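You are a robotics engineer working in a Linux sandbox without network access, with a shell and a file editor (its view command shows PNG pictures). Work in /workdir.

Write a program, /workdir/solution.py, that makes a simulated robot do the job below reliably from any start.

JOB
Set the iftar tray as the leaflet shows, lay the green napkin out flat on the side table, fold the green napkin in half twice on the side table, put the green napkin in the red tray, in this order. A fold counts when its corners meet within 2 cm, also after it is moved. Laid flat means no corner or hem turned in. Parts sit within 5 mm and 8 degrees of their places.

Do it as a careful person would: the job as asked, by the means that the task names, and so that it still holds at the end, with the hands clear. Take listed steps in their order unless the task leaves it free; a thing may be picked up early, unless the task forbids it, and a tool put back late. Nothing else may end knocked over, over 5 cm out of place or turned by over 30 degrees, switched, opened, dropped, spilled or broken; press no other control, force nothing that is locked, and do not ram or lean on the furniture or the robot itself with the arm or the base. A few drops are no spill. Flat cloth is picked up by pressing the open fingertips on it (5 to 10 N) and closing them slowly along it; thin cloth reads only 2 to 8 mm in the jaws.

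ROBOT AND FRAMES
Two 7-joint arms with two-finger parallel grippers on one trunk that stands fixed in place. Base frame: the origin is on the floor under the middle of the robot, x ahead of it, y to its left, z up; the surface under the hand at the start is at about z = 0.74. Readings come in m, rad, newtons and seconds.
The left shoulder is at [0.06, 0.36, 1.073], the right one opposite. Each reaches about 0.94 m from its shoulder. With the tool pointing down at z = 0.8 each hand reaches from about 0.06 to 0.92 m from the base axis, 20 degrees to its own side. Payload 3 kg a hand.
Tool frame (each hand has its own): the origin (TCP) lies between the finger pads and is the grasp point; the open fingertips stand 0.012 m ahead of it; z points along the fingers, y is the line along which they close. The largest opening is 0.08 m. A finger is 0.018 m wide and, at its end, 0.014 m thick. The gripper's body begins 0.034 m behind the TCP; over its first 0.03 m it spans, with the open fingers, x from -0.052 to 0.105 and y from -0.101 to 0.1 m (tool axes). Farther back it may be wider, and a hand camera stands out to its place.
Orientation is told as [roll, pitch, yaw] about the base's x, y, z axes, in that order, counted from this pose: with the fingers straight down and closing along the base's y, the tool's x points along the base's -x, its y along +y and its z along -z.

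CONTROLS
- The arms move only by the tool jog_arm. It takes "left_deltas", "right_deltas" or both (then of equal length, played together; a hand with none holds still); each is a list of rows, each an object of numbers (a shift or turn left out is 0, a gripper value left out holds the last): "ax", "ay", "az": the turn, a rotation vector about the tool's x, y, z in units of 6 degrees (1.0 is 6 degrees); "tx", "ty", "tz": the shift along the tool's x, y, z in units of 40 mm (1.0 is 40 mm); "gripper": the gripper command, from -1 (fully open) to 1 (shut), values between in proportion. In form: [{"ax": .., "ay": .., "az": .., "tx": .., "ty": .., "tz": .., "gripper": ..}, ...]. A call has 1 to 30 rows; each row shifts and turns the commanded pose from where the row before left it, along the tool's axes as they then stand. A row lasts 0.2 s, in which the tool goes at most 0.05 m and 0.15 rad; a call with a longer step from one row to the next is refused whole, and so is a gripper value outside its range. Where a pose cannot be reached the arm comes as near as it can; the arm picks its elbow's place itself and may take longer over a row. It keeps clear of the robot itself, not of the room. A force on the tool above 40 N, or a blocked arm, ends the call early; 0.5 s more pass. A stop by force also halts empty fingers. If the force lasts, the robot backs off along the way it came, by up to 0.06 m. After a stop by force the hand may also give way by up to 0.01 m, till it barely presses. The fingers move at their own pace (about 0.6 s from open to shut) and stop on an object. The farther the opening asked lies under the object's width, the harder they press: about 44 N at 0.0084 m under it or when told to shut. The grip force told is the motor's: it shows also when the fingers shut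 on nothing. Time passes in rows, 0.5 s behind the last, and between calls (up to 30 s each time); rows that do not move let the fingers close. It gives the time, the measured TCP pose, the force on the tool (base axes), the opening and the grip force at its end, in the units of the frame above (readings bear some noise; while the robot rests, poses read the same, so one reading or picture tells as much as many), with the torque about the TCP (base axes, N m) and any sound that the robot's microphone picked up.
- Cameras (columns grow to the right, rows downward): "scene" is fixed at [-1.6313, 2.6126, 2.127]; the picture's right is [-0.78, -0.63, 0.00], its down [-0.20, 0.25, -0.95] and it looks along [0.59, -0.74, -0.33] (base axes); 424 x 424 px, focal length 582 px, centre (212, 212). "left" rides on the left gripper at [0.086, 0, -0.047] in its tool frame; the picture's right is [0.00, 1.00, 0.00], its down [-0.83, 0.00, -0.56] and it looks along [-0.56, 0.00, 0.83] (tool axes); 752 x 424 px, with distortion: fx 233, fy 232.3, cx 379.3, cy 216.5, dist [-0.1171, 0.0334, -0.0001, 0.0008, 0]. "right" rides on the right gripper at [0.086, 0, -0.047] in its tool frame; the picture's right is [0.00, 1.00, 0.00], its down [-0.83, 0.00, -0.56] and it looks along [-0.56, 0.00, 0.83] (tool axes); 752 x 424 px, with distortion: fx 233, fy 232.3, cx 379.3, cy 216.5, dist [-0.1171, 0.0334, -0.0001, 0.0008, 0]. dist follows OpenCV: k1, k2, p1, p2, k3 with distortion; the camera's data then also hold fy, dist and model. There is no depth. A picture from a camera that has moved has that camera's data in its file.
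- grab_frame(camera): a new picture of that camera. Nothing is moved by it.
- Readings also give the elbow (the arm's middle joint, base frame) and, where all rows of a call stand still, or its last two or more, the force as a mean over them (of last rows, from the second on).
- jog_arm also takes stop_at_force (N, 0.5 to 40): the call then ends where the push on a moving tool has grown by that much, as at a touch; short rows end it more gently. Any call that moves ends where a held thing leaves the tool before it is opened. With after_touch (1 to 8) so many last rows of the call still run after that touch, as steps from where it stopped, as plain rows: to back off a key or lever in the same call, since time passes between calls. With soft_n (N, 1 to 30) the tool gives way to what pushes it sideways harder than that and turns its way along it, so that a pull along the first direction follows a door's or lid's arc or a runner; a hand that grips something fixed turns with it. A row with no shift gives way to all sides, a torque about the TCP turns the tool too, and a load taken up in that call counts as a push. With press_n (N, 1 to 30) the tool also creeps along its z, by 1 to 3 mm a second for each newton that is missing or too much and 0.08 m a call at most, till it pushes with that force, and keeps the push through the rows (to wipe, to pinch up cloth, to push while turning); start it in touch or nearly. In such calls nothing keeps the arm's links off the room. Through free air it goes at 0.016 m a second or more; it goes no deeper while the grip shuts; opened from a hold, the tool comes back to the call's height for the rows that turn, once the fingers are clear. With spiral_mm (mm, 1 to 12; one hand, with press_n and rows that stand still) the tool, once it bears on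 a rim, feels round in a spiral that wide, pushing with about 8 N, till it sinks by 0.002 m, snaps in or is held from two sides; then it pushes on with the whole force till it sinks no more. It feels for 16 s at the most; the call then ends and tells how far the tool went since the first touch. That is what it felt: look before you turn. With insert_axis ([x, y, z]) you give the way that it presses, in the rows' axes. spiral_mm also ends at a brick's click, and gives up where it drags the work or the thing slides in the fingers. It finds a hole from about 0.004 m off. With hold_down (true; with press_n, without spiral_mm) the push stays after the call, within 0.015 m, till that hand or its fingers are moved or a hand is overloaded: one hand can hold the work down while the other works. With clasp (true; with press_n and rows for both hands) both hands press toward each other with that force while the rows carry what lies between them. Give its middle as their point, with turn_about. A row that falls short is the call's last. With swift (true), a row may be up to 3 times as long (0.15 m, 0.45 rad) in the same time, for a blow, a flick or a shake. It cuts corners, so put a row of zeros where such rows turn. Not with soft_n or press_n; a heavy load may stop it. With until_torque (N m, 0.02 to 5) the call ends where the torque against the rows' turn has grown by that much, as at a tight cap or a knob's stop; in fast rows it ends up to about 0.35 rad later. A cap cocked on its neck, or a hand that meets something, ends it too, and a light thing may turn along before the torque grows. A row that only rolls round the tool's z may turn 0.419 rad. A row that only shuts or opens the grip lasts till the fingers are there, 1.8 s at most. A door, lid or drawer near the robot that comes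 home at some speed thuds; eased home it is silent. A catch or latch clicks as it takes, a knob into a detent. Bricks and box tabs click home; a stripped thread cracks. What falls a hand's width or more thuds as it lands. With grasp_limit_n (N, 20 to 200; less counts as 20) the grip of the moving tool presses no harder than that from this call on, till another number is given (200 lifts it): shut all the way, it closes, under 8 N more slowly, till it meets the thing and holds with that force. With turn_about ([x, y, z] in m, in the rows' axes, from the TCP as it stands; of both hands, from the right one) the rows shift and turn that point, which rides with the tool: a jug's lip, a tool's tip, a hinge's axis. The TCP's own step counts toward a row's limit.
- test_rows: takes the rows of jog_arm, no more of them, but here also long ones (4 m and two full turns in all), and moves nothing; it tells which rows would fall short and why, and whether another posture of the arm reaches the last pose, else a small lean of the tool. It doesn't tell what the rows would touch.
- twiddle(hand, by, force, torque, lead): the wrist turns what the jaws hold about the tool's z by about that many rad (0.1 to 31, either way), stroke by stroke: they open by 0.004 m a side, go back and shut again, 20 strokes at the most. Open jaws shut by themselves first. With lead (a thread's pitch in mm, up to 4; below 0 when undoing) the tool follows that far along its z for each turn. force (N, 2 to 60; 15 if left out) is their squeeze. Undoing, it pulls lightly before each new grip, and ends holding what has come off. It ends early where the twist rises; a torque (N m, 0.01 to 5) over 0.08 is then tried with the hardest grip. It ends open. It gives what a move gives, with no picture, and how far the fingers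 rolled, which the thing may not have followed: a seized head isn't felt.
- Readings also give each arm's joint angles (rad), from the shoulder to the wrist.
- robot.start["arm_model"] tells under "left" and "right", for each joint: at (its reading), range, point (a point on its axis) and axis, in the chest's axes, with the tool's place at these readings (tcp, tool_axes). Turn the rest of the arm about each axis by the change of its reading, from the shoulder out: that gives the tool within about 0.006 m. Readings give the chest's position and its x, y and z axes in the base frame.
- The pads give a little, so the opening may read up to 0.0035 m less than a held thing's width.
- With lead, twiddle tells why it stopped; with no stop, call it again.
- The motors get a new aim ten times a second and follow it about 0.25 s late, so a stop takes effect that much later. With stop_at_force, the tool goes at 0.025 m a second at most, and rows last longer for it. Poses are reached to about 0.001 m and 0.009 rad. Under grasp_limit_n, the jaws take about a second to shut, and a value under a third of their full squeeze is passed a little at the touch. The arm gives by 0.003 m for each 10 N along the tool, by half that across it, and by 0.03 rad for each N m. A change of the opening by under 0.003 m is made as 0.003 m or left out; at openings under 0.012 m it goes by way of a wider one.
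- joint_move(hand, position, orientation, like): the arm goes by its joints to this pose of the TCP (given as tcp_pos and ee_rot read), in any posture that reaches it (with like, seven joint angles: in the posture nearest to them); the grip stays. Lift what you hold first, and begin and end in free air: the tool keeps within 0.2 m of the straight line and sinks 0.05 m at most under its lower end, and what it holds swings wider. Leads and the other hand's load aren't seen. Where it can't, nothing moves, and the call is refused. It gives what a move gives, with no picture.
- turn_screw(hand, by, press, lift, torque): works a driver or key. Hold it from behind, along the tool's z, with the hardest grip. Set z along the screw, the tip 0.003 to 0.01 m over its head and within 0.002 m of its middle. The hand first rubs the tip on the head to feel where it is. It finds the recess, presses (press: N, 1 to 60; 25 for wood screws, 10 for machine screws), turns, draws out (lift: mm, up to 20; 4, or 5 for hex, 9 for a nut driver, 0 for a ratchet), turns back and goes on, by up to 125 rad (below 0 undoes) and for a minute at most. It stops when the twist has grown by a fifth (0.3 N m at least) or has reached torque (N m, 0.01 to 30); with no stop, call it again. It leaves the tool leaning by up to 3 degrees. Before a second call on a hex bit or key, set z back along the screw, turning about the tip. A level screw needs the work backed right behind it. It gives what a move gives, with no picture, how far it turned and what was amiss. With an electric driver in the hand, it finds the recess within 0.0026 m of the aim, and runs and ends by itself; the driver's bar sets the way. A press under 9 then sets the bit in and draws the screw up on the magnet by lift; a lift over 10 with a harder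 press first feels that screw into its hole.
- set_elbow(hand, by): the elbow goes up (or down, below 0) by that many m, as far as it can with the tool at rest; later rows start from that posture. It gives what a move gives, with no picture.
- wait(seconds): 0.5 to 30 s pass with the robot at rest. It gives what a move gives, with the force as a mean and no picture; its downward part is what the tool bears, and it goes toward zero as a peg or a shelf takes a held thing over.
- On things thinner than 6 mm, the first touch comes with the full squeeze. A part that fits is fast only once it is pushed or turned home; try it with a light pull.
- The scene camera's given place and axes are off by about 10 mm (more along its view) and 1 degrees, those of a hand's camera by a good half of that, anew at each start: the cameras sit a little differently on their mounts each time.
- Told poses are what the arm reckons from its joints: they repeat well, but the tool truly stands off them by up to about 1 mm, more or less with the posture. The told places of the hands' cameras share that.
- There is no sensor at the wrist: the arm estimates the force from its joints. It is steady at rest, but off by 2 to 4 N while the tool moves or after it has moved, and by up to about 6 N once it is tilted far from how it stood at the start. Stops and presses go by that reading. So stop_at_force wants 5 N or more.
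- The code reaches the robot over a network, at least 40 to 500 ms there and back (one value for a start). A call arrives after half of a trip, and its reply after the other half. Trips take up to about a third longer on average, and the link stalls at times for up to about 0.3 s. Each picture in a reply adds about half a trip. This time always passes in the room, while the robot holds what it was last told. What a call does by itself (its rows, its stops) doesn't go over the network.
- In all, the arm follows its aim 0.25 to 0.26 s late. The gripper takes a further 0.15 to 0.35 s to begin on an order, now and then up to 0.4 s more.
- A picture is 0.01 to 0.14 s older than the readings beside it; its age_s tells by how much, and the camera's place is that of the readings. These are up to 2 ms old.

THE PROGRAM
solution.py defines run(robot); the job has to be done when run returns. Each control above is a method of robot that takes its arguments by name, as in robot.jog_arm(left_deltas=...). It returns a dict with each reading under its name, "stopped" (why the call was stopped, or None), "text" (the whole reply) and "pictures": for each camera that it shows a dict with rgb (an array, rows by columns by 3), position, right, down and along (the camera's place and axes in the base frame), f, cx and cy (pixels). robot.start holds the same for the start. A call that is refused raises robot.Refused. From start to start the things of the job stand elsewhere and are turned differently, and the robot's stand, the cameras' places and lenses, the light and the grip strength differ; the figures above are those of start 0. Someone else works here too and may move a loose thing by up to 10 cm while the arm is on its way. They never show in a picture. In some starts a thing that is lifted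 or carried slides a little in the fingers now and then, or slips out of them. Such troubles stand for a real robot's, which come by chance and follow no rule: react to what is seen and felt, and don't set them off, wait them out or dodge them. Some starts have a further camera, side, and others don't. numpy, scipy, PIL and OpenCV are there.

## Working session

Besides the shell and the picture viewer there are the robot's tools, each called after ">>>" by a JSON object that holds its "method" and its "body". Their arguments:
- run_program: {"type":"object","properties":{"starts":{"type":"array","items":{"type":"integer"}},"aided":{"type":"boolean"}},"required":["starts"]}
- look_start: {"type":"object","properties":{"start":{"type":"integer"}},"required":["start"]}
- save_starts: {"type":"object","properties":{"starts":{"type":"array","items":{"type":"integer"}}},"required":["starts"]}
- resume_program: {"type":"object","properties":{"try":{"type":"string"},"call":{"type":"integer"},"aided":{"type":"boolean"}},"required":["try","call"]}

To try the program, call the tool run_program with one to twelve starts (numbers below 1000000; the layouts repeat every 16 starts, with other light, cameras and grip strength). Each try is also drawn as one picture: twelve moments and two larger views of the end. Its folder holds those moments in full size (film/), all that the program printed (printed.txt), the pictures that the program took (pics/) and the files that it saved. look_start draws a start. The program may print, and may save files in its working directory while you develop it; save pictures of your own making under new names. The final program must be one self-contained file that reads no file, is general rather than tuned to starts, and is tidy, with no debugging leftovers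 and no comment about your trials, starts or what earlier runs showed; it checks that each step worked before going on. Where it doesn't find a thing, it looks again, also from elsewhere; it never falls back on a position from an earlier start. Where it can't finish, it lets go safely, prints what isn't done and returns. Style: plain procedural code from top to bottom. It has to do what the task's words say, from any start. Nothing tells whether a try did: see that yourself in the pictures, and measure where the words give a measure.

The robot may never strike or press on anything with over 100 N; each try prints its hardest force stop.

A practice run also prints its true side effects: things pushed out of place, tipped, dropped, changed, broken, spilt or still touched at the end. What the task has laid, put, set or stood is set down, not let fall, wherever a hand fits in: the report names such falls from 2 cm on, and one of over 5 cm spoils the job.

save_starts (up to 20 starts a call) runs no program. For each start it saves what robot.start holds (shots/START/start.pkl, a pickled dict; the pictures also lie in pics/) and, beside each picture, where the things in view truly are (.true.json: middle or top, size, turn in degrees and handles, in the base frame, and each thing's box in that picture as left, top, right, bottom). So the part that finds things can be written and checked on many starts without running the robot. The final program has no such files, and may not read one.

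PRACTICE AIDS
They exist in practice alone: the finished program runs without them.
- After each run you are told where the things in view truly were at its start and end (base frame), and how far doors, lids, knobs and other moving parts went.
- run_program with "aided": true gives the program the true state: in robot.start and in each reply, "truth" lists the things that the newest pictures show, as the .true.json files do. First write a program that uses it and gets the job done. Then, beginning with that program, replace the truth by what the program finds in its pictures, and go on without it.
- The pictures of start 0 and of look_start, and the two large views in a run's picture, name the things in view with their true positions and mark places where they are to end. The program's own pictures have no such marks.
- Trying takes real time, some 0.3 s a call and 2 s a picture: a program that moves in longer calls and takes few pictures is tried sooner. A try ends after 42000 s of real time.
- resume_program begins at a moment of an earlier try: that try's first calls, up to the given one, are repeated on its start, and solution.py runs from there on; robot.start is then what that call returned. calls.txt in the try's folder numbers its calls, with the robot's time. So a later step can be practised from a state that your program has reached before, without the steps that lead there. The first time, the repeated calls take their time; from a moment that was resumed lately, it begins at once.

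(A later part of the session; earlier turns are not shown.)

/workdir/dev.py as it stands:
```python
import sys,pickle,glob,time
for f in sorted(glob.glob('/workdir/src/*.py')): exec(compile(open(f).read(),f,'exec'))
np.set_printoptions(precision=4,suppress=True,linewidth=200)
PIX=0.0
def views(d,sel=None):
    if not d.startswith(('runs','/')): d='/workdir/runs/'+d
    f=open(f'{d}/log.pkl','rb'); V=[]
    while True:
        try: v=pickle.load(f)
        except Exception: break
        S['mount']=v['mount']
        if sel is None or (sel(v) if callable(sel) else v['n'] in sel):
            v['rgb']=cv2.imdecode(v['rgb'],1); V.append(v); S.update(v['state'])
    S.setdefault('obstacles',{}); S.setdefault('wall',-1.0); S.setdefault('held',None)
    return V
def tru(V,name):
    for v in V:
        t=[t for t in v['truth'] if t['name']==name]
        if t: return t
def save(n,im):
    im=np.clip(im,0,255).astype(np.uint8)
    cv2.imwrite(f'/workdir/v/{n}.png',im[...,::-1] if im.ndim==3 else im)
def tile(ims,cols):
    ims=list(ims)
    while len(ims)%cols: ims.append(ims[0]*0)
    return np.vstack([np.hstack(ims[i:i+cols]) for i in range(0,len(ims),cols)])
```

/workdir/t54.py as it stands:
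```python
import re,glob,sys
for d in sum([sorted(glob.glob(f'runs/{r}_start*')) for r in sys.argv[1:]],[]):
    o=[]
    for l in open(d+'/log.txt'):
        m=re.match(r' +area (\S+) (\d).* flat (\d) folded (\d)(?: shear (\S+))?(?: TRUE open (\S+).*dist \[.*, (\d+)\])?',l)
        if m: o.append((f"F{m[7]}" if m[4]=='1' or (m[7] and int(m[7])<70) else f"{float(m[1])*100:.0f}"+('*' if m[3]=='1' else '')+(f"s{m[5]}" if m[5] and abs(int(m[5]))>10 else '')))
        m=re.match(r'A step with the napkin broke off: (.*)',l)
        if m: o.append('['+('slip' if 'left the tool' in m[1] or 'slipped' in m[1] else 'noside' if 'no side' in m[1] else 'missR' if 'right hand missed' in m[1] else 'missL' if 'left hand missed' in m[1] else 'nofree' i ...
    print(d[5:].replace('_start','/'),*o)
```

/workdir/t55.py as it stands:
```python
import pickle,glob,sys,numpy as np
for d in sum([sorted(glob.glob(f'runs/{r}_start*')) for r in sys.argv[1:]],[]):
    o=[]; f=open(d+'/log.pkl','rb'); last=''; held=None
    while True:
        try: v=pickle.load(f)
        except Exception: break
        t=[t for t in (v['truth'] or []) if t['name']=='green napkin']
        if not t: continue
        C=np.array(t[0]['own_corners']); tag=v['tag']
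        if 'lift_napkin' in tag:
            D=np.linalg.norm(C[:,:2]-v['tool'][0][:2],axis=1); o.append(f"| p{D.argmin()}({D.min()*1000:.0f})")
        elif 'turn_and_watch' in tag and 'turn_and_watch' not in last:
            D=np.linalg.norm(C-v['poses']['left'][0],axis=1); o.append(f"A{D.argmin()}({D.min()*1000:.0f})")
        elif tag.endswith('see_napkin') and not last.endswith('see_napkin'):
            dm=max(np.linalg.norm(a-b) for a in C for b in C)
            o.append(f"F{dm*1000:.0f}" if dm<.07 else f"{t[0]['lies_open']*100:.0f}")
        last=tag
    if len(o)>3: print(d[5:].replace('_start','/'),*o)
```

>>> {"method": "run_program", "body": {"starts": [64,66,67,69,70,71,72,73,74,75,79,84], "aided": true}}

```text
start 64: the program ran to its end; ended at 814 s after 578 calls; force stops 0; side effects: none; picture: runs/114_start64/film.png
truly, at the start (base frame, m): red tray middle [0.552, -0.247, 0.748], turned -87.0 degrees; steel coaster middle [0.555, -0.552, 0.758], turned -90.0 degrees; tea glass middle [0.762, -0.505, 0.766], turned -89.0 degrees; glass cover middle [0.661, -0.447, 0.766], turned -91.0 degrees; date bowl middle [0.495, -0.474, 0.762], turned -90.0 degrees; date middle [0.35, -0.45, 0.749], turned 60.0 degrees; date middle [0.393, -0.556, 0.759], turned -13.0 degrees; date middle [0.491, -0.623, 0.749], turned 180.0 degrees; green napkin middle [0.619, 0.002, 0.754], its own corners [[0.577, -0.013, 0.741], [0.538, 0.052, 0.742], [0.603, 0.085, 0.746], [0.677, -0.109, 0.741]], 32% lying open; side table top [0.725, -0.265, 0.74], turned -90.0 degrees; red tray top [0.498, -0.249, 0.744], turned -87.0 degrees; wooden board middle [0.53, -0.51, 0.745], turned -90.0 degrees
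truly, at the end (base frame, m): red tray middle [0.552, -0.247, 0.748], turned -87.0 degrees; steel coaster middle [0.555, -0.552, 0.758], turned -90.0 degrees; tea glass middle [0.762, -0.505, 0.766], turned -89.0 degrees; glass cover middle [0.661, -0.447, 0.766], turned -91.0 degrees; date bowl middle [0.495, -0.474, 0.762], turned -90.0 degrees; date middle [0.35, -0.45, 0.749], turned 60.0 degrees; date middle [0.393, -0.556, 0.759], turned -13.0 degrees; green napkin middle [0.503, -0.245, 0.747], its own corners [[0.574, -0.174, 0.745], [0.572, -0.166, 0.748], [0.571, -0.167, 0.748], [0.574, -0.178, 0.745]], 26% lying open; side table top [0.725, -0.265, 0.74], turned -90.0 degrees; red tray top [0.498, -0.249, 0.744], turned -87.0 degrees; wooden board middle [0.53, -0.51, 0.745], turned -90.0 degrees; iftar tray leaflet middle [0.872, -0.259, 0.873], turned -86.0 degrees

start 66: the program ran to its end; ended at 529 s after 342 calls; force stops 0; side effects: none; picture: runs/114_start66/film.png
truly, at the start (base frame, m): red tray middle [0.491, -0.283, 0.748], turned 102.0 degrees; steel coaster middle [0.521, -0.588, 0.758], turned -90.0 degrees; tea glass middle [0.643, -0.659, 0.784], turned -54.0 degrees; glass cover middle [0.606, -0.502, 0.766], turned -90.0 degrees; date bowl middle [0.461, -0.51, 0.762], turned -90.0 degrees; date middle [0.361, -0.479, 0.759], turned -97.0 degrees; date middle [0.315, -0.603, 0.749], turned 70.0 degrees; date middle [0.44, -0.61, 0.759], turned -28.0 degrees; green napkin middle [0.574, -0.048, 0.755], its own corners [[0.54, -0.073, 0.741], [0.521, -0.008, 0.787], [0.532, 0.018, 0.747], [0.651, -0.141, 0.741]], 30% lying open; side table top [0.675, -0.315, 0.74], turned -90.0 degrees; red tray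 top [0.544, -0.272, 0.744], turned 102.0 degrees; wooden board middle [0.496, -0.546, 0.745], turned -90.0 degrees; iftar tray leaflet middle [0.812, -0.317, 0.873], turned -97.0 degrees
truly, at the end (base frame, m): red tray middle [0.491, -0.283, 0.748], turned 102.0 degrees; steel coaster middle [0.521, -0.588, 0.758], turned -90.0 degrees; tea glass middle [0.643, -0.659, 0.784], turned -54.0 degrees; glass cover middle [0.606, -0.502, 0.766], turned -90.0 degrees; date bowl middle [0.461, -0.51, 0.762], turned -90.0 degrees; date middle [0.361, -0.479, 0.759], turned -97.0 degrees; date middle [0.315, -0.603, 0.749], turned 70.0 degrees; date middle [0.44, -0.61, 0.759], turned -28.0 degrees; green napkin middle [0.564, -0.291, 0.747], its own corners [[0.625, -0.208, 0.745], [0.614, -0.207, 0.75], [0.615, -0.2, 0.747], [0.619, -0.205, 0.745]], 27% lying open; side table top [0.675, -0.315, 0.74], turned -90.0 degrees; red tray top [0.544, -0.272, 0.744], turned 102.0 degrees; iftar tray leaflet middle [0.812, -0.317, 0.873], turned -97.0 degrees; wooden board middle [0.496, -0.546, 0.745], turned -90.0 degrees

start 67: the program ran to its end; ended at 998 s after 754 calls; force stops 0; side effects: none; picture: runs/114_start67/film.png
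truly, at the start (base frame, m): red tray middle [0.422, -0.032, 0.748], turned 81.0 degrees; steel coaster middle [0.473, -0.321, 0.758], turned -86.0 degrees; tea glass middle [0.585, -0.429, 0.784], turned 171.0 degrees; glass cover middle [0.567, -0.225, 0.766], turned -114.0 degrees; date bowl middle [0.366, -0.252, 0.762], turned -86.0 degrees; date middle [0.265, -0.238, 0.749], turned -84.0 degrees; date middle [0.482, -0.234, 0.759], turned -19.0 degrees; date middle [0.272, -0.334, 0.749], turned -85.0 degrees; green napkin middle [0.476, 0.158, 0.759], its own corners [[0.447, 0.129, 0.741], [0.393, 0.172, 0.756], [0.443, 0.205, 0.754], [0.563, 0.099, 0.743]], 27% lying open; side table top [0.625, -0.065, 0.74], turned -90.0 degrees; red tray top [0.476, -0.041, 0.744], turned 81.0 degrees; wooden board middle [0.446, -0.281, 0.745], turned -86.0 degrees; iftar tray leaflet middle [0.801, -0.1, 0.873], turned -79.0 degrees
truly, at the end (base frame, m): red tray middle [0.422, -0.032, 0.748], turned 81.0 degrees; steel coaster middle [0.473, -0.321, 0.758], turned -86.0 degrees; tea glass middle [0.585, -0.429, 0.784], turned 171.0 degrees; glass cover middle [0.567, -0.225, 0.766], turned -114.0 degrees; date bowl middle [0.366, -0.252, 0.762], turned -86.0 degrees; date middle [0.265, -0.238, 0.749], turned -84.0 degrees; date middle [0.482, -0.234, 0.759], turned -19.0 degrees; date middle [0.272, -0.334, 0.749], turned -85.0 degrees; green napkin middle [0.482, -0.045, 0.746], its own corners [[0.557, 0.017, 0.747], [0.56, 0.018, 0.745], [0.564, 0.021, 0.746], [0.56, 0.023, 0.746]], 27% lying open; side table top [0.625, -0.065, 0.74], turned -90.0 degrees; red tray top [0.476, -0.041, 0.744], turned 81.0 degrees; wooden board middle [0.446, -0.281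, 0.745], turned -86.0 degrees; iftar tray leaflet middle [0.801, -0.1, 0.873], turned -79.0 degrees

start 69: the program ran to its end; ended at 2009 s after 1162 calls; force stops 0; side effects: none; picture: runs/114_start69/film.png
truly, at the start (base frame, m): red tray middle [0.45, -0.042, 0.748], turned -88.0 degrees; steel coaster middle [0.444, -0.369, 0.758], turned -22.0 degrees; tea glass middle [0.675, -0.387, 0.784], turned 54.0 degrees; glass cover middle [0.561, -0.3, 0.766], turned -125.0 degrees; date bowl middle [0.389, -0.27, 0.762], turned -88.0 degrees; date middle [0.371, -0.348, 0.759], turned -80.0 degrees; date middle [0.274, -0.237, 0.759], turned 17.0 degrees; date middle [0.29, -0.389, 0.759], turned -37.0 degrees; green napkin middle [0.5, 0.238, 0.756], its own corners [[0.465, 0.217, 0.741], [0.434, 0.24, 0.756], [0.456, 0.282, 0.754], [0.594, 0.204, 0.741]], 28% lying open; side table top [0.625, -0.065, 0.74], turned -90.0 degrees; red tray top [0.395, -0.045, 0.744], turned -88.0 degrees; iftar tray leaflet middle [0.779, -0.093, 0.873], turned -102.0 degrees; wooden board middle [0.426, -0.305, 0.745], turned -88.0 degrees
truly, at the end (base frame, m): red tray middle [0.45, -0.042, 0.748], turned -88.0 degrees; steel coaster middle [0.444, -0.369, 0.758], turned -22.0 degrees; tea glass middle [0.675, -0.387, 0.784], turned 54.0 degrees; glass cover middle [0.561, -0.3, 0.766], turned -125.0 degrees; date bowl middle [0.389, -0.27, 0.762], turned -88.0 degrees; date middle [0.371, -0.348, 0.759], turned -80.0 degrees; date middle [0.274, -0.237, 0.759], turned 17.0 degrees; date middle [0.29, -0.389, 0.759], turned -37.0 degrees; green napkin middle [0.394, -0.046, 0.747], its own corners [[0.471, 0.022, 0.745], [0.458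, 0.03, 0.747], [0.46, 0.037, 0.749], [0.456, 0.03, 0.749]], 27% lying open; side table top [0.625, -0.065, 0.74], turned -90.0 degrees; red tray top [0.395, -0.044, 0.744], turned -88.0 degrees; wooden board middle [0.426, -0.305, 0.745], turned -88.0 degrees; iftar tray leaflet middle [0.779, -0.093, 0.873], turned -102.0 degrees

start 70: the program ran to its end; ended at 977 s after 694 calls; force stops 0; side effects: none; picture: runs/114_start70/film.png
truly, at the start (base frame, m): red tray middle [0.49, -0.126, 0.748], turned 171.0 degrees; steel coaster middle [0.455, -0.452, 0.758], turned -90.0 degrees; tea glass middle [0.549, -0.493, 0.794], turned 101.0 degrees; glass cover middle [0.557, -0.357, 0.766], turned -63.0 degrees; date bowl middle [0.284, -0.314, 0.76], turned 87.0 degrees; date middle [0.379, -0.453, 0.759], turned -9.0 degrees; date middle [0.36, -0.513, 0.749], turned -130.0 degrees; date middle [0.284, -0.423, 0.759], turned 14.0 degrees; green napkin middle [0.407, 0.13, 0.757], its own corners [[0.372, 0.108, 0.741], [0.372, 0.176, 0.786], [0.378, 0.209, 0.741], [0.488, 0.058, 0.741]], 29% lying open; side table top [0.625, -0.165, 0.74], turned -90.0 degrees; red tray top [0.498, -0.071, 0.744], turned 171.0 degrees; wooden board middle [0.43, -0.41, 0.745], turned -90.0 degrees; iftar tray leaflet middle [0.794, -0.206, 0.873], turned -84.0 degrees
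truly, at the end (base frame, m): red tray middle [0.49, -0.126, 0.748], turned 171.0 degrees; steel coaster middle [0.455, -0.452, 0.758], turned -90.0 degrees; tea glass middle [0.549, -0.493, 0.794], turned 101.0 degrees; glass cover middle [0.557, -0.357, 0.766], turned -63.0 degrees; date bowl middle [0.284, -0.314, 0.76], turned 87.0 degrees; date middle [0.379, -0.453, 0.759], turned -9.0 degrees; date middle [0.36, -0.513, 0.749], turned -130.0 degrees; date middle [0.284, -0.423, 0.759], turned 14.0 degrees; green napkin middle [0.496, -0.067, 0.747], its own corners [[0.571, 0.002, 0.745], [0.574, 0.003, 0.749], [0.575, 0.001, 0.75], [0.571, -0.005, 0.745]], 26% lying open; side table top [0.625, -0.165, 0.74], turned -90.0 degrees; red tray top [0.498, -0.071, 0.744], turned 171.0 degrees; wooden board middle [0.43, -0.41, 0.745], turned -90.0 degrees; iftar tray leaflet middle [0.794, -0.206, 0.873], turned -84.0 degrees

start 71: the program ran to its end; ended at 1230 s after 920 calls; force stops 0; side effects: none; picture: runs/114_start71/film.png
truly, at the start (base frame, m): red tray middle [0.411, -0.118, 0.748], turned 91.0 degrees; steel coaster middle [0.45, -0.431, 0.758], turned -92.0 degrees; tea glass middle [0.535, -0.434, 0.794], turned -92.0 degrees; glass cover middle [0.589, -0.326, 0.763], turned -159.0 degrees; date bowl middle [0.426, -0.34, 0.762], turned 2.0 degrees; date middle [0.342, -0.369, 0.759], turned -143.0 degrees; date middle [0.386, -0.431, 0.759], turned 66.0 degrees; date middle [0.286, -0.462, 0.759], turned 92.0 degrees; green napkin middle [0.437, 0.111, 0.756], its own corners [[0.398, 0.093, 0.741], [0.369, 0.162, 0.743], [0.489, 0.256, 0.741], [0.49, 0.006, 0.747]], 36% lying open; side table top [0.625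, -0.165, 0.74], turned -90.0 degrees; red tray top [0.466, -0.117, 0.744], turned 91.0 degrees; iftar tray leaflet middle [0.802, -0.202, 0.873], turned -109.0 degrees; wooden board middle [0.426, -0.388, 0.745], turned -92.0 degrees
truly, at the end (base frame, m): red tray middle [0.411, -0.118, 0.748], turned 91.0 degrees; steel coaster middle [0.45, -0.431, 0.758], turned -92.0 degrees; tea glass middle [0.535, -0.434, 0.794], turned -92.0 degrees; glass cover middle [0.589, -0.326, 0.763], turned -159.0 degrees; date bowl middle [0.426, -0.34, 0.762], turned 2.0 degrees; date middle [0.342, -0.369, 0.759], turned -143.0 degrees; date middle [0.386, -0.431, 0.759], turned 66.0 degrees; date middle [0.286, -0.462, 0.759], turned 92.0 degrees; green napkin middle [0.546, 0.202, 0.755], its own corners [[0.417, 0.306, 0.754], [0.545, 0.235, 0.74], [0.585, 0.148, 0.741], [0.565, 0.116, 0.742]], 33% lying open; side table top [0.625, -0.165, 0.74], turned -90.0 degrees; red tray top [0.466, -0.117, 0.744], turned 91.0 degrees; wooden board middle [0.426, -0.388, 0.745], turned -92.0 degrees

start 72: the program ran to its end; ended at 1134 s after 886 calls; force stops 0; side effects: none; picture: runs/114_start72/film.png
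truly, at the start (base frame, m): red tray middle [0.537, -0.228, 0.748], turned 118.0 degrees; steel coaster middle [0.548, -0.603, 0.756], turned 141.0 degrees; tea glass middle [0.761, -0.572, 0.767], turned -96.0 degrees; glass cover middle [0.635, -0.462, 0.766], turned -88.0 degrees; date bowl middle [0.533, -0.479, 0.762], turned 122.0 degrees; date middle [0.435, -0.446, 0.759], turned 55.0 degrees; date middle [0.349, -0.554, 0.749], turned 52.0 degrees; date middle [0.444, -0.563, 0.759], turned 6.0 degrees; green napkin middle [0.525, -0.003, 0.755], its own corners [[0.493, -0.027, 0.741], [0.475, 0.029, 0.78], [0.474, 0.059, 0.745], [0.62, -0.059, 0.759]], 29% lying open; side table top [0.725, -0.265, 0.74], turned -90.0 degrees; red tray top [0.586, -0.202, 0.744], turned 118.0 degrees; wooden board middle [0.526, -0.51, 0.745], turned -88.0 degrees
truly, at the end (base frame, m): red tray middle [0.537, -0.228, 0.748], turned 118.0 degrees; steel coaster middle [0.548, -0.603, 0.756], turned 141.0 degrees; tea glass middle [0.761, -0.572, 0.767], turned -96.0 degrees; glass cover middle [0.635, -0.462, 0.766], turned -88.0 degrees; date bowl middle [0.533, -0.479, 0.762], turned 122.0 degrees; date middle [0.435, -0.446, 0.759], turned 55.0 degrees; date middle [0.349, -0.554, 0.749], turned 52.0 degrees; date middle [0.444, -0.563, 0.759], turned 6.0 degrees; green napkin middle [0.556, 0.141, 0.743], its own corners [[0.425, 0.313, 0.741], [0.658, 0.266, 0.742], [0.687, -0.031, 0.741], [0.46, 0.03, 0.74]], 82% lying open; side table top [0.725, -0.265, 0.74], turned -90.0 degrees; red tray top [0.586, -0.202, 0.744], turned 118.0 degrees; wooden board middle [0.526, -0.51, 0.745], turned -88.0 degrees

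start 73: the program ran to its end; ended at 676 s after 431 calls; force stops 0; side effects: none; picture: runs/114_start73/film.png
truly, at the start (base frame, m): red tray middle [0.464, 0.047, 0.748], turned -85.0 degrees; steel coaster middle [0.437, -0.306, 0.755], turned 102.0 degrees; tea glass middle [0.65, -0.343, 0.767], turned 63.0 degrees; glass cover middle [0.593, -0.177, 0.763], turned 58.0 degrees; date bowl middle [0.325, -0.202, 0.762], turned 91.0 degrees; date middle [0.484, -0.164, 0.759], turned -14.0 degrees; date middle [0.285, -0.126, 0.759], turned 85.0 degrees; date middle [0.296, -0.326, 0.749], turned -22.0 degrees; green napkin middle [0.424, 0.277, 0.756], its own corners [[0.399, 0.246, 0.741], [0.338, 0.263, 0.75], [0.368, 0.312, 0.744], [0.532, 0.223, 0.741]], 30% lying open; side table top [0.625, 0.035, 0.74], turned -90.0 degrees; red tray top [0.409, 0.043, 0.744], turned -85.0 degrees; wooden board middle [0.43, -0.21, 0.745], turned -90.0 degrees; iftar tray leaflet middle [0.795, -0.025, 0.873], turned -88.0 degrees
truly, at the end (base frame, m): red tray middle [0.464, 0.047, 0.748], turned -85.0 degrees; steel coaster middle [0.437, -0.306, 0.755], turned 102.0 degrees; tea glass middle [0.65, -0.343, 0.767], turned 63.0 degrees; glass cover middle [0.593, -0.177, 0.763], turned 58.0 degrees; date bowl middle [0.325, -0.202, 0.762], turned 91.0 degrees; date middle [0.484, -0.164, 0.759], turned -14.0 degrees; date middle [0.285, -0.126, 0.759], turned 85.0 degrees; date middle [0.296, -0.326, 0.749], turned -22.0 degrees; green napkin middle [0.41, 0.037, 0.747], its own corners [[0.48, 0.113, 0.745], [0.471, 0.115, 0.749], [0.471, 0.123, 0.746], [0.47, 0.12, 0.745]], 27% lying open; side table top [0.625, 0.035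, 0.74], turned -90.0 degrees; red tray top [0.409, 0.043, 0.744], turned -85.0 degrees; wooden board middle [0.43, -0.21, 0.745], turned -90.0 degrees; iftar tray leaflet middle [0.795, -0.025, 0.873], turned -88.0 degrees

start 74: the program ran to its end; ended at 1287 s after 875 calls; force stops 0; side effects: none; picture: runs/114_start74/film.png
truly, at the start (base frame, m): red tray middle [0.423, -0.036, 0.748], turned -91.0 degrees; steel coaster middle [0.408, -0.377, 0.758], turned -175.0 degrees; tea glass middle [0.661, -0.382, 0.766], turned -92.0 degrees; glass cover middle [0.599, -0.25, 0.762], turned 20.0 degrees; date bowl middle [0.398, -0.269, 0.762], turned -92.0 degrees; green napkin middle [0.501, 0.245, 0.754], its own corners [[0.468, 0.23, 0.741], [0.425, 0.294, 0.745], [0.479, 0.314, 0.747], [0.551, 0.131, 0.741]], 32% lying open; side table top [0.625, -0.065, 0.74], turned -90.0 degrees; red tray top [0.368, -0.035, 0.744], turned -91.0 degrees; iftar tray leaflet middle [0.806, -0.076, 0.873], turned -82.0 degrees; wooden board middle [0.432, -0.306, 0.745], turned -92.0 degrees
truly, at the end (base frame, m): red tray middle [0.423, -0.036, 0.748], turned -91.0 degrees; steel coaster middle [0.408, -0.377, 0.758], turned -175.0 degrees; tea glass middle [0.661, -0.382, 0.766], turned -92.0 degrees; glass cover middle [0.599, -0.25, 0.762], turned 20.0 degrees; date bowl middle [0.398, -0.269, 0.762], turned -92.0 degrees; date middle [0.275, -0.247, 0.754], turned -30.0 degrees; date middle [0.325, -0.249, 0.759], turned -90.0 degrees; date middle [0.338, -0.371, 0.759], turned 86.0 degrees; green napkin middle [0.369, -0.039, 0.747], its own corners [[0.445, 0.028, 0.745], [0.434, 0.038, 0.749], [0.437, 0.039, 0.747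], [0.442, 0.033, 0.745]], 26% lying open; side table top [0.625, -0.065, 0.74], turned -90.0 degrees; red tray top [0.368, -0.035, 0.744], turned -91.0 degrees; wooden board middle [0.432, -0.306, 0.745], turned -92.0 degrees

start 75: the program ran to its end; ended at 1295 s after 829 calls; force stops 0; side effects: none; picture: runs/114_start75/film.png
truly, at the start (base frame, m): red tray middle [0.449, -0.175, 0.748], turned -76.0 degrees; steel coaster middle [0.458, -0.521, 0.758], turned 47.0 degrees; tea glass middle [0.664, -0.572, 0.767], turned -109.0 degrees; glass cover middle [0.54, -0.416, 0.766], turned -90.0 degrees; date bowl middle [0.395, -0.424, 0.762], turned -90.0 degrees; date middle [0.318, -0.574, 0.749], turned 21.0 degrees; date middle [0.468, -0.438, 0.759], turned -91.0 degrees; date middle [0.37, -0.563, 0.749], turned -49.0 degrees; green napkin middle [0.503, 0.018, 0.756], its own corners [[0.466, -0.006, 0.741], [0.437, 0.068, 0.748], [0.461, 0.075, 0.761], [0.6, -0.071, 0.746]], 33% lying open; side table top [0.625, -0.215, 0.74], turned -90.0 degrees; red tray top [0.395, -0.189, 0.744], turned -76.0 degrees; wooden board middle [0.43, -0.46, 0.745], turned -90.0 degrees; iftar tray leaflet middle [0.788, -0.217, 0.873], turned -87.0 degrees
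truly, at the end (base frame, m): red tray middle [0.449, -0.175, 0.748], turned -76.0 degrees; steel coaster middle [0.458, -0.521, 0.758], turned 47.0 degrees; tea glass middle [0.664, -0.572, 0.767], turned -109.0 degrees; glass cover middle [0.54, -0.416, 0.766], turned -90.0 degrees; date bowl middle [0.395, -0.424, 0.762], turned -90.0 degrees; date middle [0.318, -0.574, 0.749], turned 21.0 degrees; date middle [0.468, -0.438, 0.759], turned -91.0 degrees; date middle [0.37, -0.563, 0.749], turned -49.0 degrees; green napkin middle [0.531, 0.228, 0.745], its own corners [[0.546, 0.31, 0.741], [0.435, 0.391, 0.748], [0.372, 0.164, 0.741], [0.585, 0.057, 0.741]], 64% lying open; side table top [0.625, -0.215, 0.74], turned -90.0 degrees; red tray top [0.395, -0.189, 0.744], turned -76.0 degrees; wooden board middle [0.43, -0.46, 0.745], turned -90.0 degrees

start 79: the program ran to its end; ended at 1034 s after 716 calls; force stops 0; side effects: none; picture: runs/114_start79/film.png
truly, at the start (base frame, m): red tray middle [0.434, -0.162, 0.748], turned -91.0 degrees; steel coaster middle [0.456, -0.497, 0.758], turned -114.0 degrees; tea glass middle [0.562, -0.529, 0.784], turned -168.0 degrees; glass cover middle [0.565, -0.384, 0.766], turned 6.0 degrees; date bowl middle [0.405, -0.377, 0.762], turned -92.0 degrees; date middle [0.296, -0.325, 0.759], turned -41.0 degrees; date middle [0.392, -0.511, 0.749], turned 21.0 degrees; date middle [0.482, -0.37, 0.759], turned 81.0 degrees; green napkin middle [0.504, 0.138, 0.754], its own corners [[0.462, 0.11, 0.74], [0.419, 0.164, 0.749], [0.537, 0.28, 0.741], [0.601, 0.047, 0.743]], 39% lying open; side table top [0.625, -0.165, 0.74], turned -90.0 degrees; red tray top [0.379, -0.161,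 0.744], turned -91.0 degrees; wooden board middle [0.439, -0.414, 0.745], turned -92.0 degrees; iftar tray leaflet middle [0.732, -0.181, 0.873], turned -87.0 degrees
truly, at the end (base frame, m): red tray middle [0.434, -0.162, 0.748], turned -91.0 degrees; steel coaster middle [0.456, -0.497, 0.758], turned -114.0 degrees; tea glass middle [0.562, -0.529, 0.784], turned -168.0 degrees; glass cover middle [0.565, -0.384, 0.766], turned 6.0 degrees; date bowl middle [0.405, -0.377, 0.762], turned -92.0 degrees; date middle [0.296, -0.325, 0.759], turned -41.0 degrees; date middle [0.482, -0.37, 0.759], turned 81.0 degrees; green napkin middle [0.379, -0.16, 0.747], its own corners [[0.443, -0.083, 0.751], [0.442, -0.08, 0.749], [0.447, -0.081, 0.746], [0.449, -0.092, 0.745]], 27% lying open; side table top [0.625, -0.165, 0.74], turned -90.0 degrees; red tray top [0.379, -0.161, 0.744], turned -91.0 degrees; wooden board middle [0.439, -0.414, 0.745], turned -92.0 degrees; iftar tray leaflet middle [0.732, -0.181, 0.873], turned -87.0 degrees

start 84: the program ran to its end; ended at 1224 s after 738 calls; force stops 0; side effects: none; picture: runs/114_start84/film.png
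truly, at the start (base frame, m): red tray middle [0.424, -0.219, 0.748], turned -97.0 degrees; steel coaster middle [0.376, -0.582, 0.758], turned 56.0 degrees; tea glass middle [0.663, -0.561, 0.767], turned -85.0 degrees; glass cover middle [0.543, -0.46, 0.766], turned -90.0 degrees; date bowl middle [0.398, -0.469, 0.762], turned -90.0 degrees; date middle [0.294, -0.461, 0.759], turned -115.0 degrees; date middle [0.449, -0.606, 0.749], turned 149.0 degrees; date middle [0.479, -0.473, 0.759], turned 92.0 degrees; green napkin middle [0.398, 0.035, 0.757], its own corners [[0.36, 0.022, 0.741], [0.319, 0.079, 0.743], [0.37, 0.103, 0.759], [0.468, -0.062, 0.741]], 31% lying open; side table top [0.625, -0.265, 0.74], turned -90.0 degrees; red tray top [0.369, -0.213, 0.744], turned -97.0 degrees; wooden board middle [0.433, -0.504, 0.745], turned -90.0 degrees; iftar tray leaflet middle [0.768, -0.273, 0.873], turned -100.0 degrees
truly, at the end (base frame, m): red tray middle [0.424, -0.219, 0.748], turned -97.0 degrees; steel coaster middle [0.376, -0.582, 0.758], turned 56.0 degrees; tea glass middle [0.663, -0.561, 0.767], turned -85.0 degrees; glass cover middle [0.543, -0.46, 0.766], turned -90.0 degrees; date bowl middle [0.398, -0.469, 0.762], turned -90.0 degrees; date middle [0.294, -0.461, 0.759], turned -115.0 degrees; date middle [0.449, -0.606, 0.749], turned 149.0 degrees; date middle [0.479, -0.473, 0.759], turned 92.0 degrees; green napkin middle [0.372, -0.213, 0.747], its own corners [[0.455, -0.153, 0.745], [0.452, -0.148, 0.745], [0.449, -0.144, 0.746], [0.444, -0.147, 0.748]], 27% lying open; side table top [0.625, -0.265, 0.74], turned -90.0 degrees; red tray top [0.369, -0.213, 0.744], turned -97.0 degrees; wooden board middle [0.433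, -0.504, 0.745], turned -90.0 degrees
```

```bash
cd /workdir && python3 t54.py 114 && python3 t55.py 114; grep -h EXC runs/114_*/log.txt | cut -c1-200
```

```text
114/64 32 100* F7 [a move fell short.] 78 96 100* F11 F12
114/66 29 97* F20 F16 98s-11 F13 F12
114/67 26 98* F13 98s-12 99* F29 [missR] 31 99* F17 F8
114/69 27 79 [missR] 27 79 97s-13 99* F18 F15 98s-11 F25 99s-12 F15 F19
114/70 28 90 98* F7 90 96 98* F6 F9
114/71 35 97s-15 [missR] 42 75 98* F21 64 70 [missR] 32
114/72 29 [missR] 36 [nopinch] 36 69 61 77 [missR] 38 82
114/73 29 67 99* F15 98s-11 F10 F13
114/74 30 98* F10 66 45 97s-12 F12 F31 [a move fell short.] 80 98s-12 F9 F15
114/75 33 93s-22 70 49 90 98* F16 F11 96 61
114/79 38 98* F10 67 35 92 97 F13 F14
114/84 30 97 97* F22 98* F10 F11 27 96 F9 F12
114/64 32 | p3(58) A1(18) 99 F8 | p1(65) A3(37) 76 | p2(27) A0(23) 95 | p1(71) A3(18) 99 F12 F13
114/66 30 | p3(56) A1(16) 98 F21 F16 | p3(66) A0(18) 98 F13 F13
114/67 27 | p0(55) A1(18) 98 F14 | p2(58) A3(16) 100 | p2(73) A0(11) 100 F30 | p3(59) A2(19) 32 | p3(29) A1(19) 99 F17 F8
114/69 28 | p2(62) A0(10) 80 | p1(50) A3(18) 28 | p3(52) A1(19) 80 | p0(77) A2(27) 98 | p1(105) A3(18) 99 F18 F16 | p3(59) A2(20) 99 F25 | p3(48) A0(8) 99 F16 F19
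114/70 29 | p1(31) A0(17) 92 | p3(71) A1(22) 99 F7 | p2(63) A3(18) 91 | p0(62) A2(21) 97 | p1(71) A3(18) 98 F6 F9
114/71 36 | p2(72) A0(15) 98 | p3(70) A1(20) 42 | p2(45) A3(22) 76 | p0(68) A2(19) 99 F21 | p3(57) A0(17) 65 | p1(67) A3(61) 70 | p3(95) A0(12) 33
114/72 29 | p3(48) A1(17) 37 | p1(68) 37 | p1(58) A3(20) 70 | p3(99) A2(19) 61 | p1(97) A2(22) 77 | p0(58) A2(20) 40 | p1(41) A0(16) 82
114/73 30 | p3(56) A1(17) 68 | p0(59) A2(18) 99 F15 | p3(57) A0(14) 98 F10 F13
114/74 32 | p3(58) A1(14) 98 F10 | p2(57) A2(90) 66 | p1(50) A2(16) 48 | p3(69) A2(19) 97 F13 F32 | p3(51) A1(22) 80 | p2(67) A0(20) 97 F9 F15
114/75 33 | p2(62) A0(15) 94 | p3(69) A1(17) 72 | p2(82) A0(22) 52 | p1(61) A3(18) 89 | p1(71) A3(19) 98 F16 F12 | p0(63) A2(21) 97 | p3(72) A1(19) 64
114/79 39 | p3(57) A1(25) 99 F10 | p2(61) A3(25) 67 | p0(73) A2(22) 38 | p0(29) A2(25) 93 | p1(66) A3(19) 96 F14 F14
114/84 31 | p3(59) A1(20) 98 | p1(70) A3(17) 99 F22 | p0(53) A1(17) 99 F11 F11 | p2(70) A1(78) 29 | p3(61) A0(21) 97 F10 F13
EXC Enough() [('main', 2359), ('see_to_napkin', 2175), ('spread', 2350), ('limit', 2349)]
EXC Enough() [('main', 2359), ('see_to_napkin', 2175), ('spread', 2350), ('limit', 2349)]
EXC Enough() [('main', 2359), ('see_to_napkin', 2175), ('spread', 2350), ('limit', 2349)]
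EXC Enough() [('main', 2359), ('see_to_napkin', 2175), ('spread', 2350), ('limit', 2349)]
```

```bash
cd /workdir && for d in runs/114_*; do stat -c '%y %n' $d/log.txt | cut -c12-19,36-; done | sort | tail -n 3; grep -B3 -A6 "fell short" runs/114_start64/log.txt | cut -c1-260 | head -n 30; grep -B4 "fell short" runs/114_start74/log.txt | cut -c1-260 | head
```

```text
07:31:04 runs/114_start75/log.txt
07:32:58 runs/114_start74/log.txt
07:56:47 runs/114_start69/log.txt
take_side_corner call 262 t 356.5: -> -90
   joints  [-0.47 -0.22  0.71  1.49  0.15  1.81  1.67] [ 0.49  0.39  0.06  2.    1.95  1.43 -2.44] [0.08 0.31 1.4 ] [ 0.23 -0.26  1.33]
   napkin [[0.529, 0.288, 1.145], [0.443, 0.207, 0.973], [0.475, 0.159, 1.064], [0.467, 0.164, 1.368]] 0.12 1.372
A step with the napkin broke off: a move fell short.
free_the_hands call 277 t 386.7: -> None
   joints  [-0.72 -0.29  0.09  2.44  0.04  0.99 -1.44] [-0.18 -0.33 -0.39  2.46 -0.14  1.   -1.01] [0.06 0.35 1.4 ] [ 0.02 -0.39  1.4 ]
   napkin [[0.674, 0.323, 0.741], [0.669, 0.017, 0.741], [0.476, 0.046, 0.741], [0.477, 0.339, 0.741]] 0.76 0.779
  [pic 53 left call 280 t 390.1 see_to_napkin/see_napkin]
see_napkin call 280 t 390.1: [0.58   0.1674] -> {..}
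   area 0.775 1 [ 0.558  0.183 84.508] [304. 252.] [ 3. 14.  5. 23.] blunt 10 flat 0 folded 0 TRUE open 0.76 top 0.779 dist [195, 197, 293, 306, 340, 374]
   shut right left [ 17   0 -15] gap 0.0019 right [ 10   0 -17] gap 0.0019 span 0.276
take_side_corner call 690 t 993.3: -> -90
   joints  [-0.18 -0.18  0.49  1.49  0.09  1.8  -2.71] [ 0.61  0.42 -0.08  1.93  1.98  1.46 -2.4 ] [0.08 0.32 1.4 ] [ 0.23 -0.25  1.33]
   napkin [[0.476, 0.219, 1.104], [0.516, 0.182, 1.375], [0.54, 0.126, 1.076], [0.489, 0.162, 0.949]] 0.14 1.375
A step with the napkin broke off: a move fell short.
```

```bash
cd /workdir && python3 t56.py 114_start69:0 114_start72:0 114_start73:0 114_start71:1 114_start75:1 114_start75:2; for d in 69 72 73 71 75; do echo $d; grep -E "^ +(rel|cands|chosen|shut right)" runs/114_start$d/log.txt | head -n 12 | cut -c1-150; done
```

```text
69
   rel [[-3, -1, 10], [69, -12, -277], [-13, 46, -423], [20, 53, -282]]
   cands 0.48 [  20  -58 -295] h143 e70; 0.47 [  31   62 -287] h-87 e15; 0.43 [  29   59 -287] h-89 e12; 0.38 [  68  -13 -279] h-135 e2;
   chosen cost -0.48 yaw -43 final 90 [  20  -58 -295] askew -0 sense 1
   shut right left [ 3  0 -9] gap 0.0018 right [  0 -58   4] gap 0.0022 span 0.289
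   rel [[-25, -34, -271], [8, -11, -410], [26, 45, -265], [-2, -6, 18]]
   cands
   chosen cost -0.06 yaw 3 final 90 [ -33  -53 -294] askew 30 sense 1
   shut right left [  2  -6 -17] gap 0.0018 right [ -8 -21  15] gap 0.0 span 0.287
   rel [[-24, -34, -273], [9, -11, -411], [21, 43, -267], [-2, -6, 17]]
   cands 0.33 [  12   44 -267] h-0 e9; 0.31 [  11   42 -266] h2 e11;
   chosen cost 0.00 yaw 7 final 90 [ -32  -47 -295] askew 35 sense 1
   shut right left [  2  -6 -17] gap 0.0018 right [ -7 -15  15] gap 0.0 span 0.286
72
   rel [[-15, -27, -254], [-5, 0, 16], [-89, 50, -276], [55, -3, -408]]
   cands 0.66 [ -80   62 -275] h-37 e15; 0.62 [ -27   36 -283] h-64 e63; 0.61 [ -26   35 -283] h-65 e65; 0.57 [ -30   35 -283] h-61 e61;
   chosen cost -0.66 yaw -218 final -90 [ -80   62 -275] askew 5 sense 1
   shut right left [  5   0 -16] gap 0.0017 right [11 33 -2] gap 0.0 span 0.278
   rel [[-14, -24, -256], [-4, 1, 16], [-78, 57, -276], [57, -9, -408]]
   cands 0.58 [ -45   47 -285] h-74 e36; 0.48 [ -57   74 -274] h-55 e28; 0.46 [ -32   36 -284] h-69 e51; 0.42 [ -80   57 -277] h-34 e2;
   chosen cost -0.40 yaw -216 final -90 [ -80   57 -277] askew 10 sense 1
   shut right left [  5   0 -17] gap 0.0017 right [10 26 -8] gap 0.0 span 0.278
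   rel [[40, -84, -254], [-2, 14, -413], [-39, 62, -274], [-9, -2, 17]]
   cands 0.38 [ -48   64 -272] h-106 e9;
   chosen cost 0.23 yaw -159 final -90 [ -48   64 -272] askew -5 sense -1
   shut right left [ 10  -3 -17] gap 0.0017 right [ 13   0 -16] gap 0.0017 span 0.268
73
   rel [[11, 66, -270], [2, 0, 17], [-18, 3, -264], [43, -34, -414]]
   cands 0.84 [   6   66 -267] h-124 e5; 0.82 [   7   65 -267] h-124 e5; 0.76 [  -1   69 -268] h-112 e13; 0.71 [   8   65 -266] h-125 e5;
   chosen cost -0.18 yaw -146 final -90 [   6   66 -267] askew -10 sense -1
   shut right left [ -2  -1 -17] gap 0.0019 right [ 12   0 -19] gap 0.0019 span 0.261
   rel [[-12, -43, -417], [42, 52, -266], [6, -1, 16], [8, -60, -282]]
   cands 0.79 [   8  -60 -278] h50 e4; 0.74 [  12  -63 -278] h62 e6; 0.62 [   5  -58 -279] h40 e5; 0.61 [   4  -56 -277] h48 e7;
   chosen cost -0.74 yaw 35 final -90 [   8  -60 -278] askew -15 sense -1
   shut right left [ -5   0 -16] gap 0.0019 right [ 12   0 -16] gap 0.0019 span 0.27
   rel [[-6, -1, 10], [-36, -47, -291], [20, -67, -417], [-53, 49, -267]]
   cands 0.92 [ -44  -46 -293] h77 e8; 0.90 [ -42  -47 -292] h80 e6; 0.87 [ -40  -47 -292] h82 e4; 0.86 [ -41  -47 -292] h78 e5;
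   chosen cost -0.80 yaw 23 final 90 [ -44  -46 -293] askew 0 sense 1
   shut right left [  6   0 -11] gap 0.0019 right [  7   0 -20] gap 0.0019 span 0.284
71
   rel [[-6, 0, 14], [-46, -41, -285], [22, 2, -420], [3, -62, -272]]
   cands 0.77 [   5  -59 -276] h43 e5; 0.76 [   5  -58 -275] h42 e6; 0.72 [   4  -58 -275] h45 e5; 0.70 [   5  -58 -276] h42 e6;
   chosen cost -0.75 yaw 47 final -90 [   5  -59 -276] askew -10 sense -1
   shut right left [  5   0 -14] gap 0.0019 right [  6  -3 -21] gap 0.0019 span 0.267
   rel [[-21, 5, -256], [-9, 1, 17], [-1, -60, -276], [63, 39, -409]]
   cands 0.58 [ -80  -37 -282] h49 e77; 0.54 [ -82  -34 -281] h38 e77; 0.40 [ -83  -29 -283] h30 e76; 0.40 [ -72  -41 -281] h46 e73;
   chosen cost -0.58 yaw 51 final 90 [ -80  -37 -282] askew 0 sense 1
   shut right left [ 10   2 -17] gap 0.0019 right [  6 -61  11] gap 0.0 span 0.283
   rel [[-20, 4, -257], [-9, 1, 17], [3, -58, -275], [62, 39, -409]]
   cands 0.51 [ -54  -48 -281] h50 e59; 0.47 [ -61  -46 -280] h48 e65; 0.42 [ -55  -49 -282] h55 e60; 0.39 [ -55  -47 -278] h45 e59;
   chosen cost -0.51 yaw 50 final 90 [ -54  -48 -281] askew 0 sense 1
   shut right left [ 10   1 -17] gap 0.0019 right [-7  9 46] gap 0.0 span 0.277
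75
   rel [[-5, 0, 14], [72, -14, -269], [-9, 27, -419], [-17, 46, -274]]
   cands 0.44 [  -1   57 -277] h-64 e20; 0.38 [  52  -11 -243] h172 e33; 0.34 [  -3   54 -278] h-59 e16; 0.34 [  41   53 -284] h-100 e59;
   chosen cost -0.44 yaw -196 final -90 [  -1   57 -277] askew 0 sense 1
   shut right left [  4   0 -14] gap 0.0017 right [  3  -2 -30] gap 0.0017 span 0.268
   rel [[18, 56, -272], [-2, 0, 18], [-34, 29, -262], [40, -40, -413]]
   cands 0.63 [  12   58 -268] h-155 e8; 0.63 [  11   60 -268] h-151 e9; 0.63 [  10   62 -267] h-144 e12; 0.62 [   9   62 -268] h-143 e11;
   chosen cost 0.20 yaw -147 final -90 [   6   66 -268] askew -20 sense -1
   shut right left [  2   0 -18] gap 0.0017 right [17  0 -9] gap 0.0018 span 0.263
   rel [[-11, 0, 18], [50, -78, -262], [-35, -4, -415], [44, -63, -274]]
   cands 1.16 [  47  -67 -274] h129 e4; 1.01 [  49  -51 -278] h115 e13; 0.85 [  43  -76 -266] h109 e8; 0.81 [  44  -76 -266] h110 e7;
   chosen cost -0.80 yaw -29 final 90 [  47  -67 -274] askew 0 sense 1
   shut right left [ 14  -1 -18] gap 0.0018 right [  9   2 -19] gap 0.0025 span 0.27Traceback (most recent call last):
  File "/workdir/t56.py", line 15, in <module>
    t=tru(low,'green napkin')[0]; C=np.array(t['own_corners']); tip=C[C[:,2].argmin()]
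      ~~~~~~~~~~~~~~~~~~~~~~~^^^
TypeError: 'NoneType' object is not subscriptable
```

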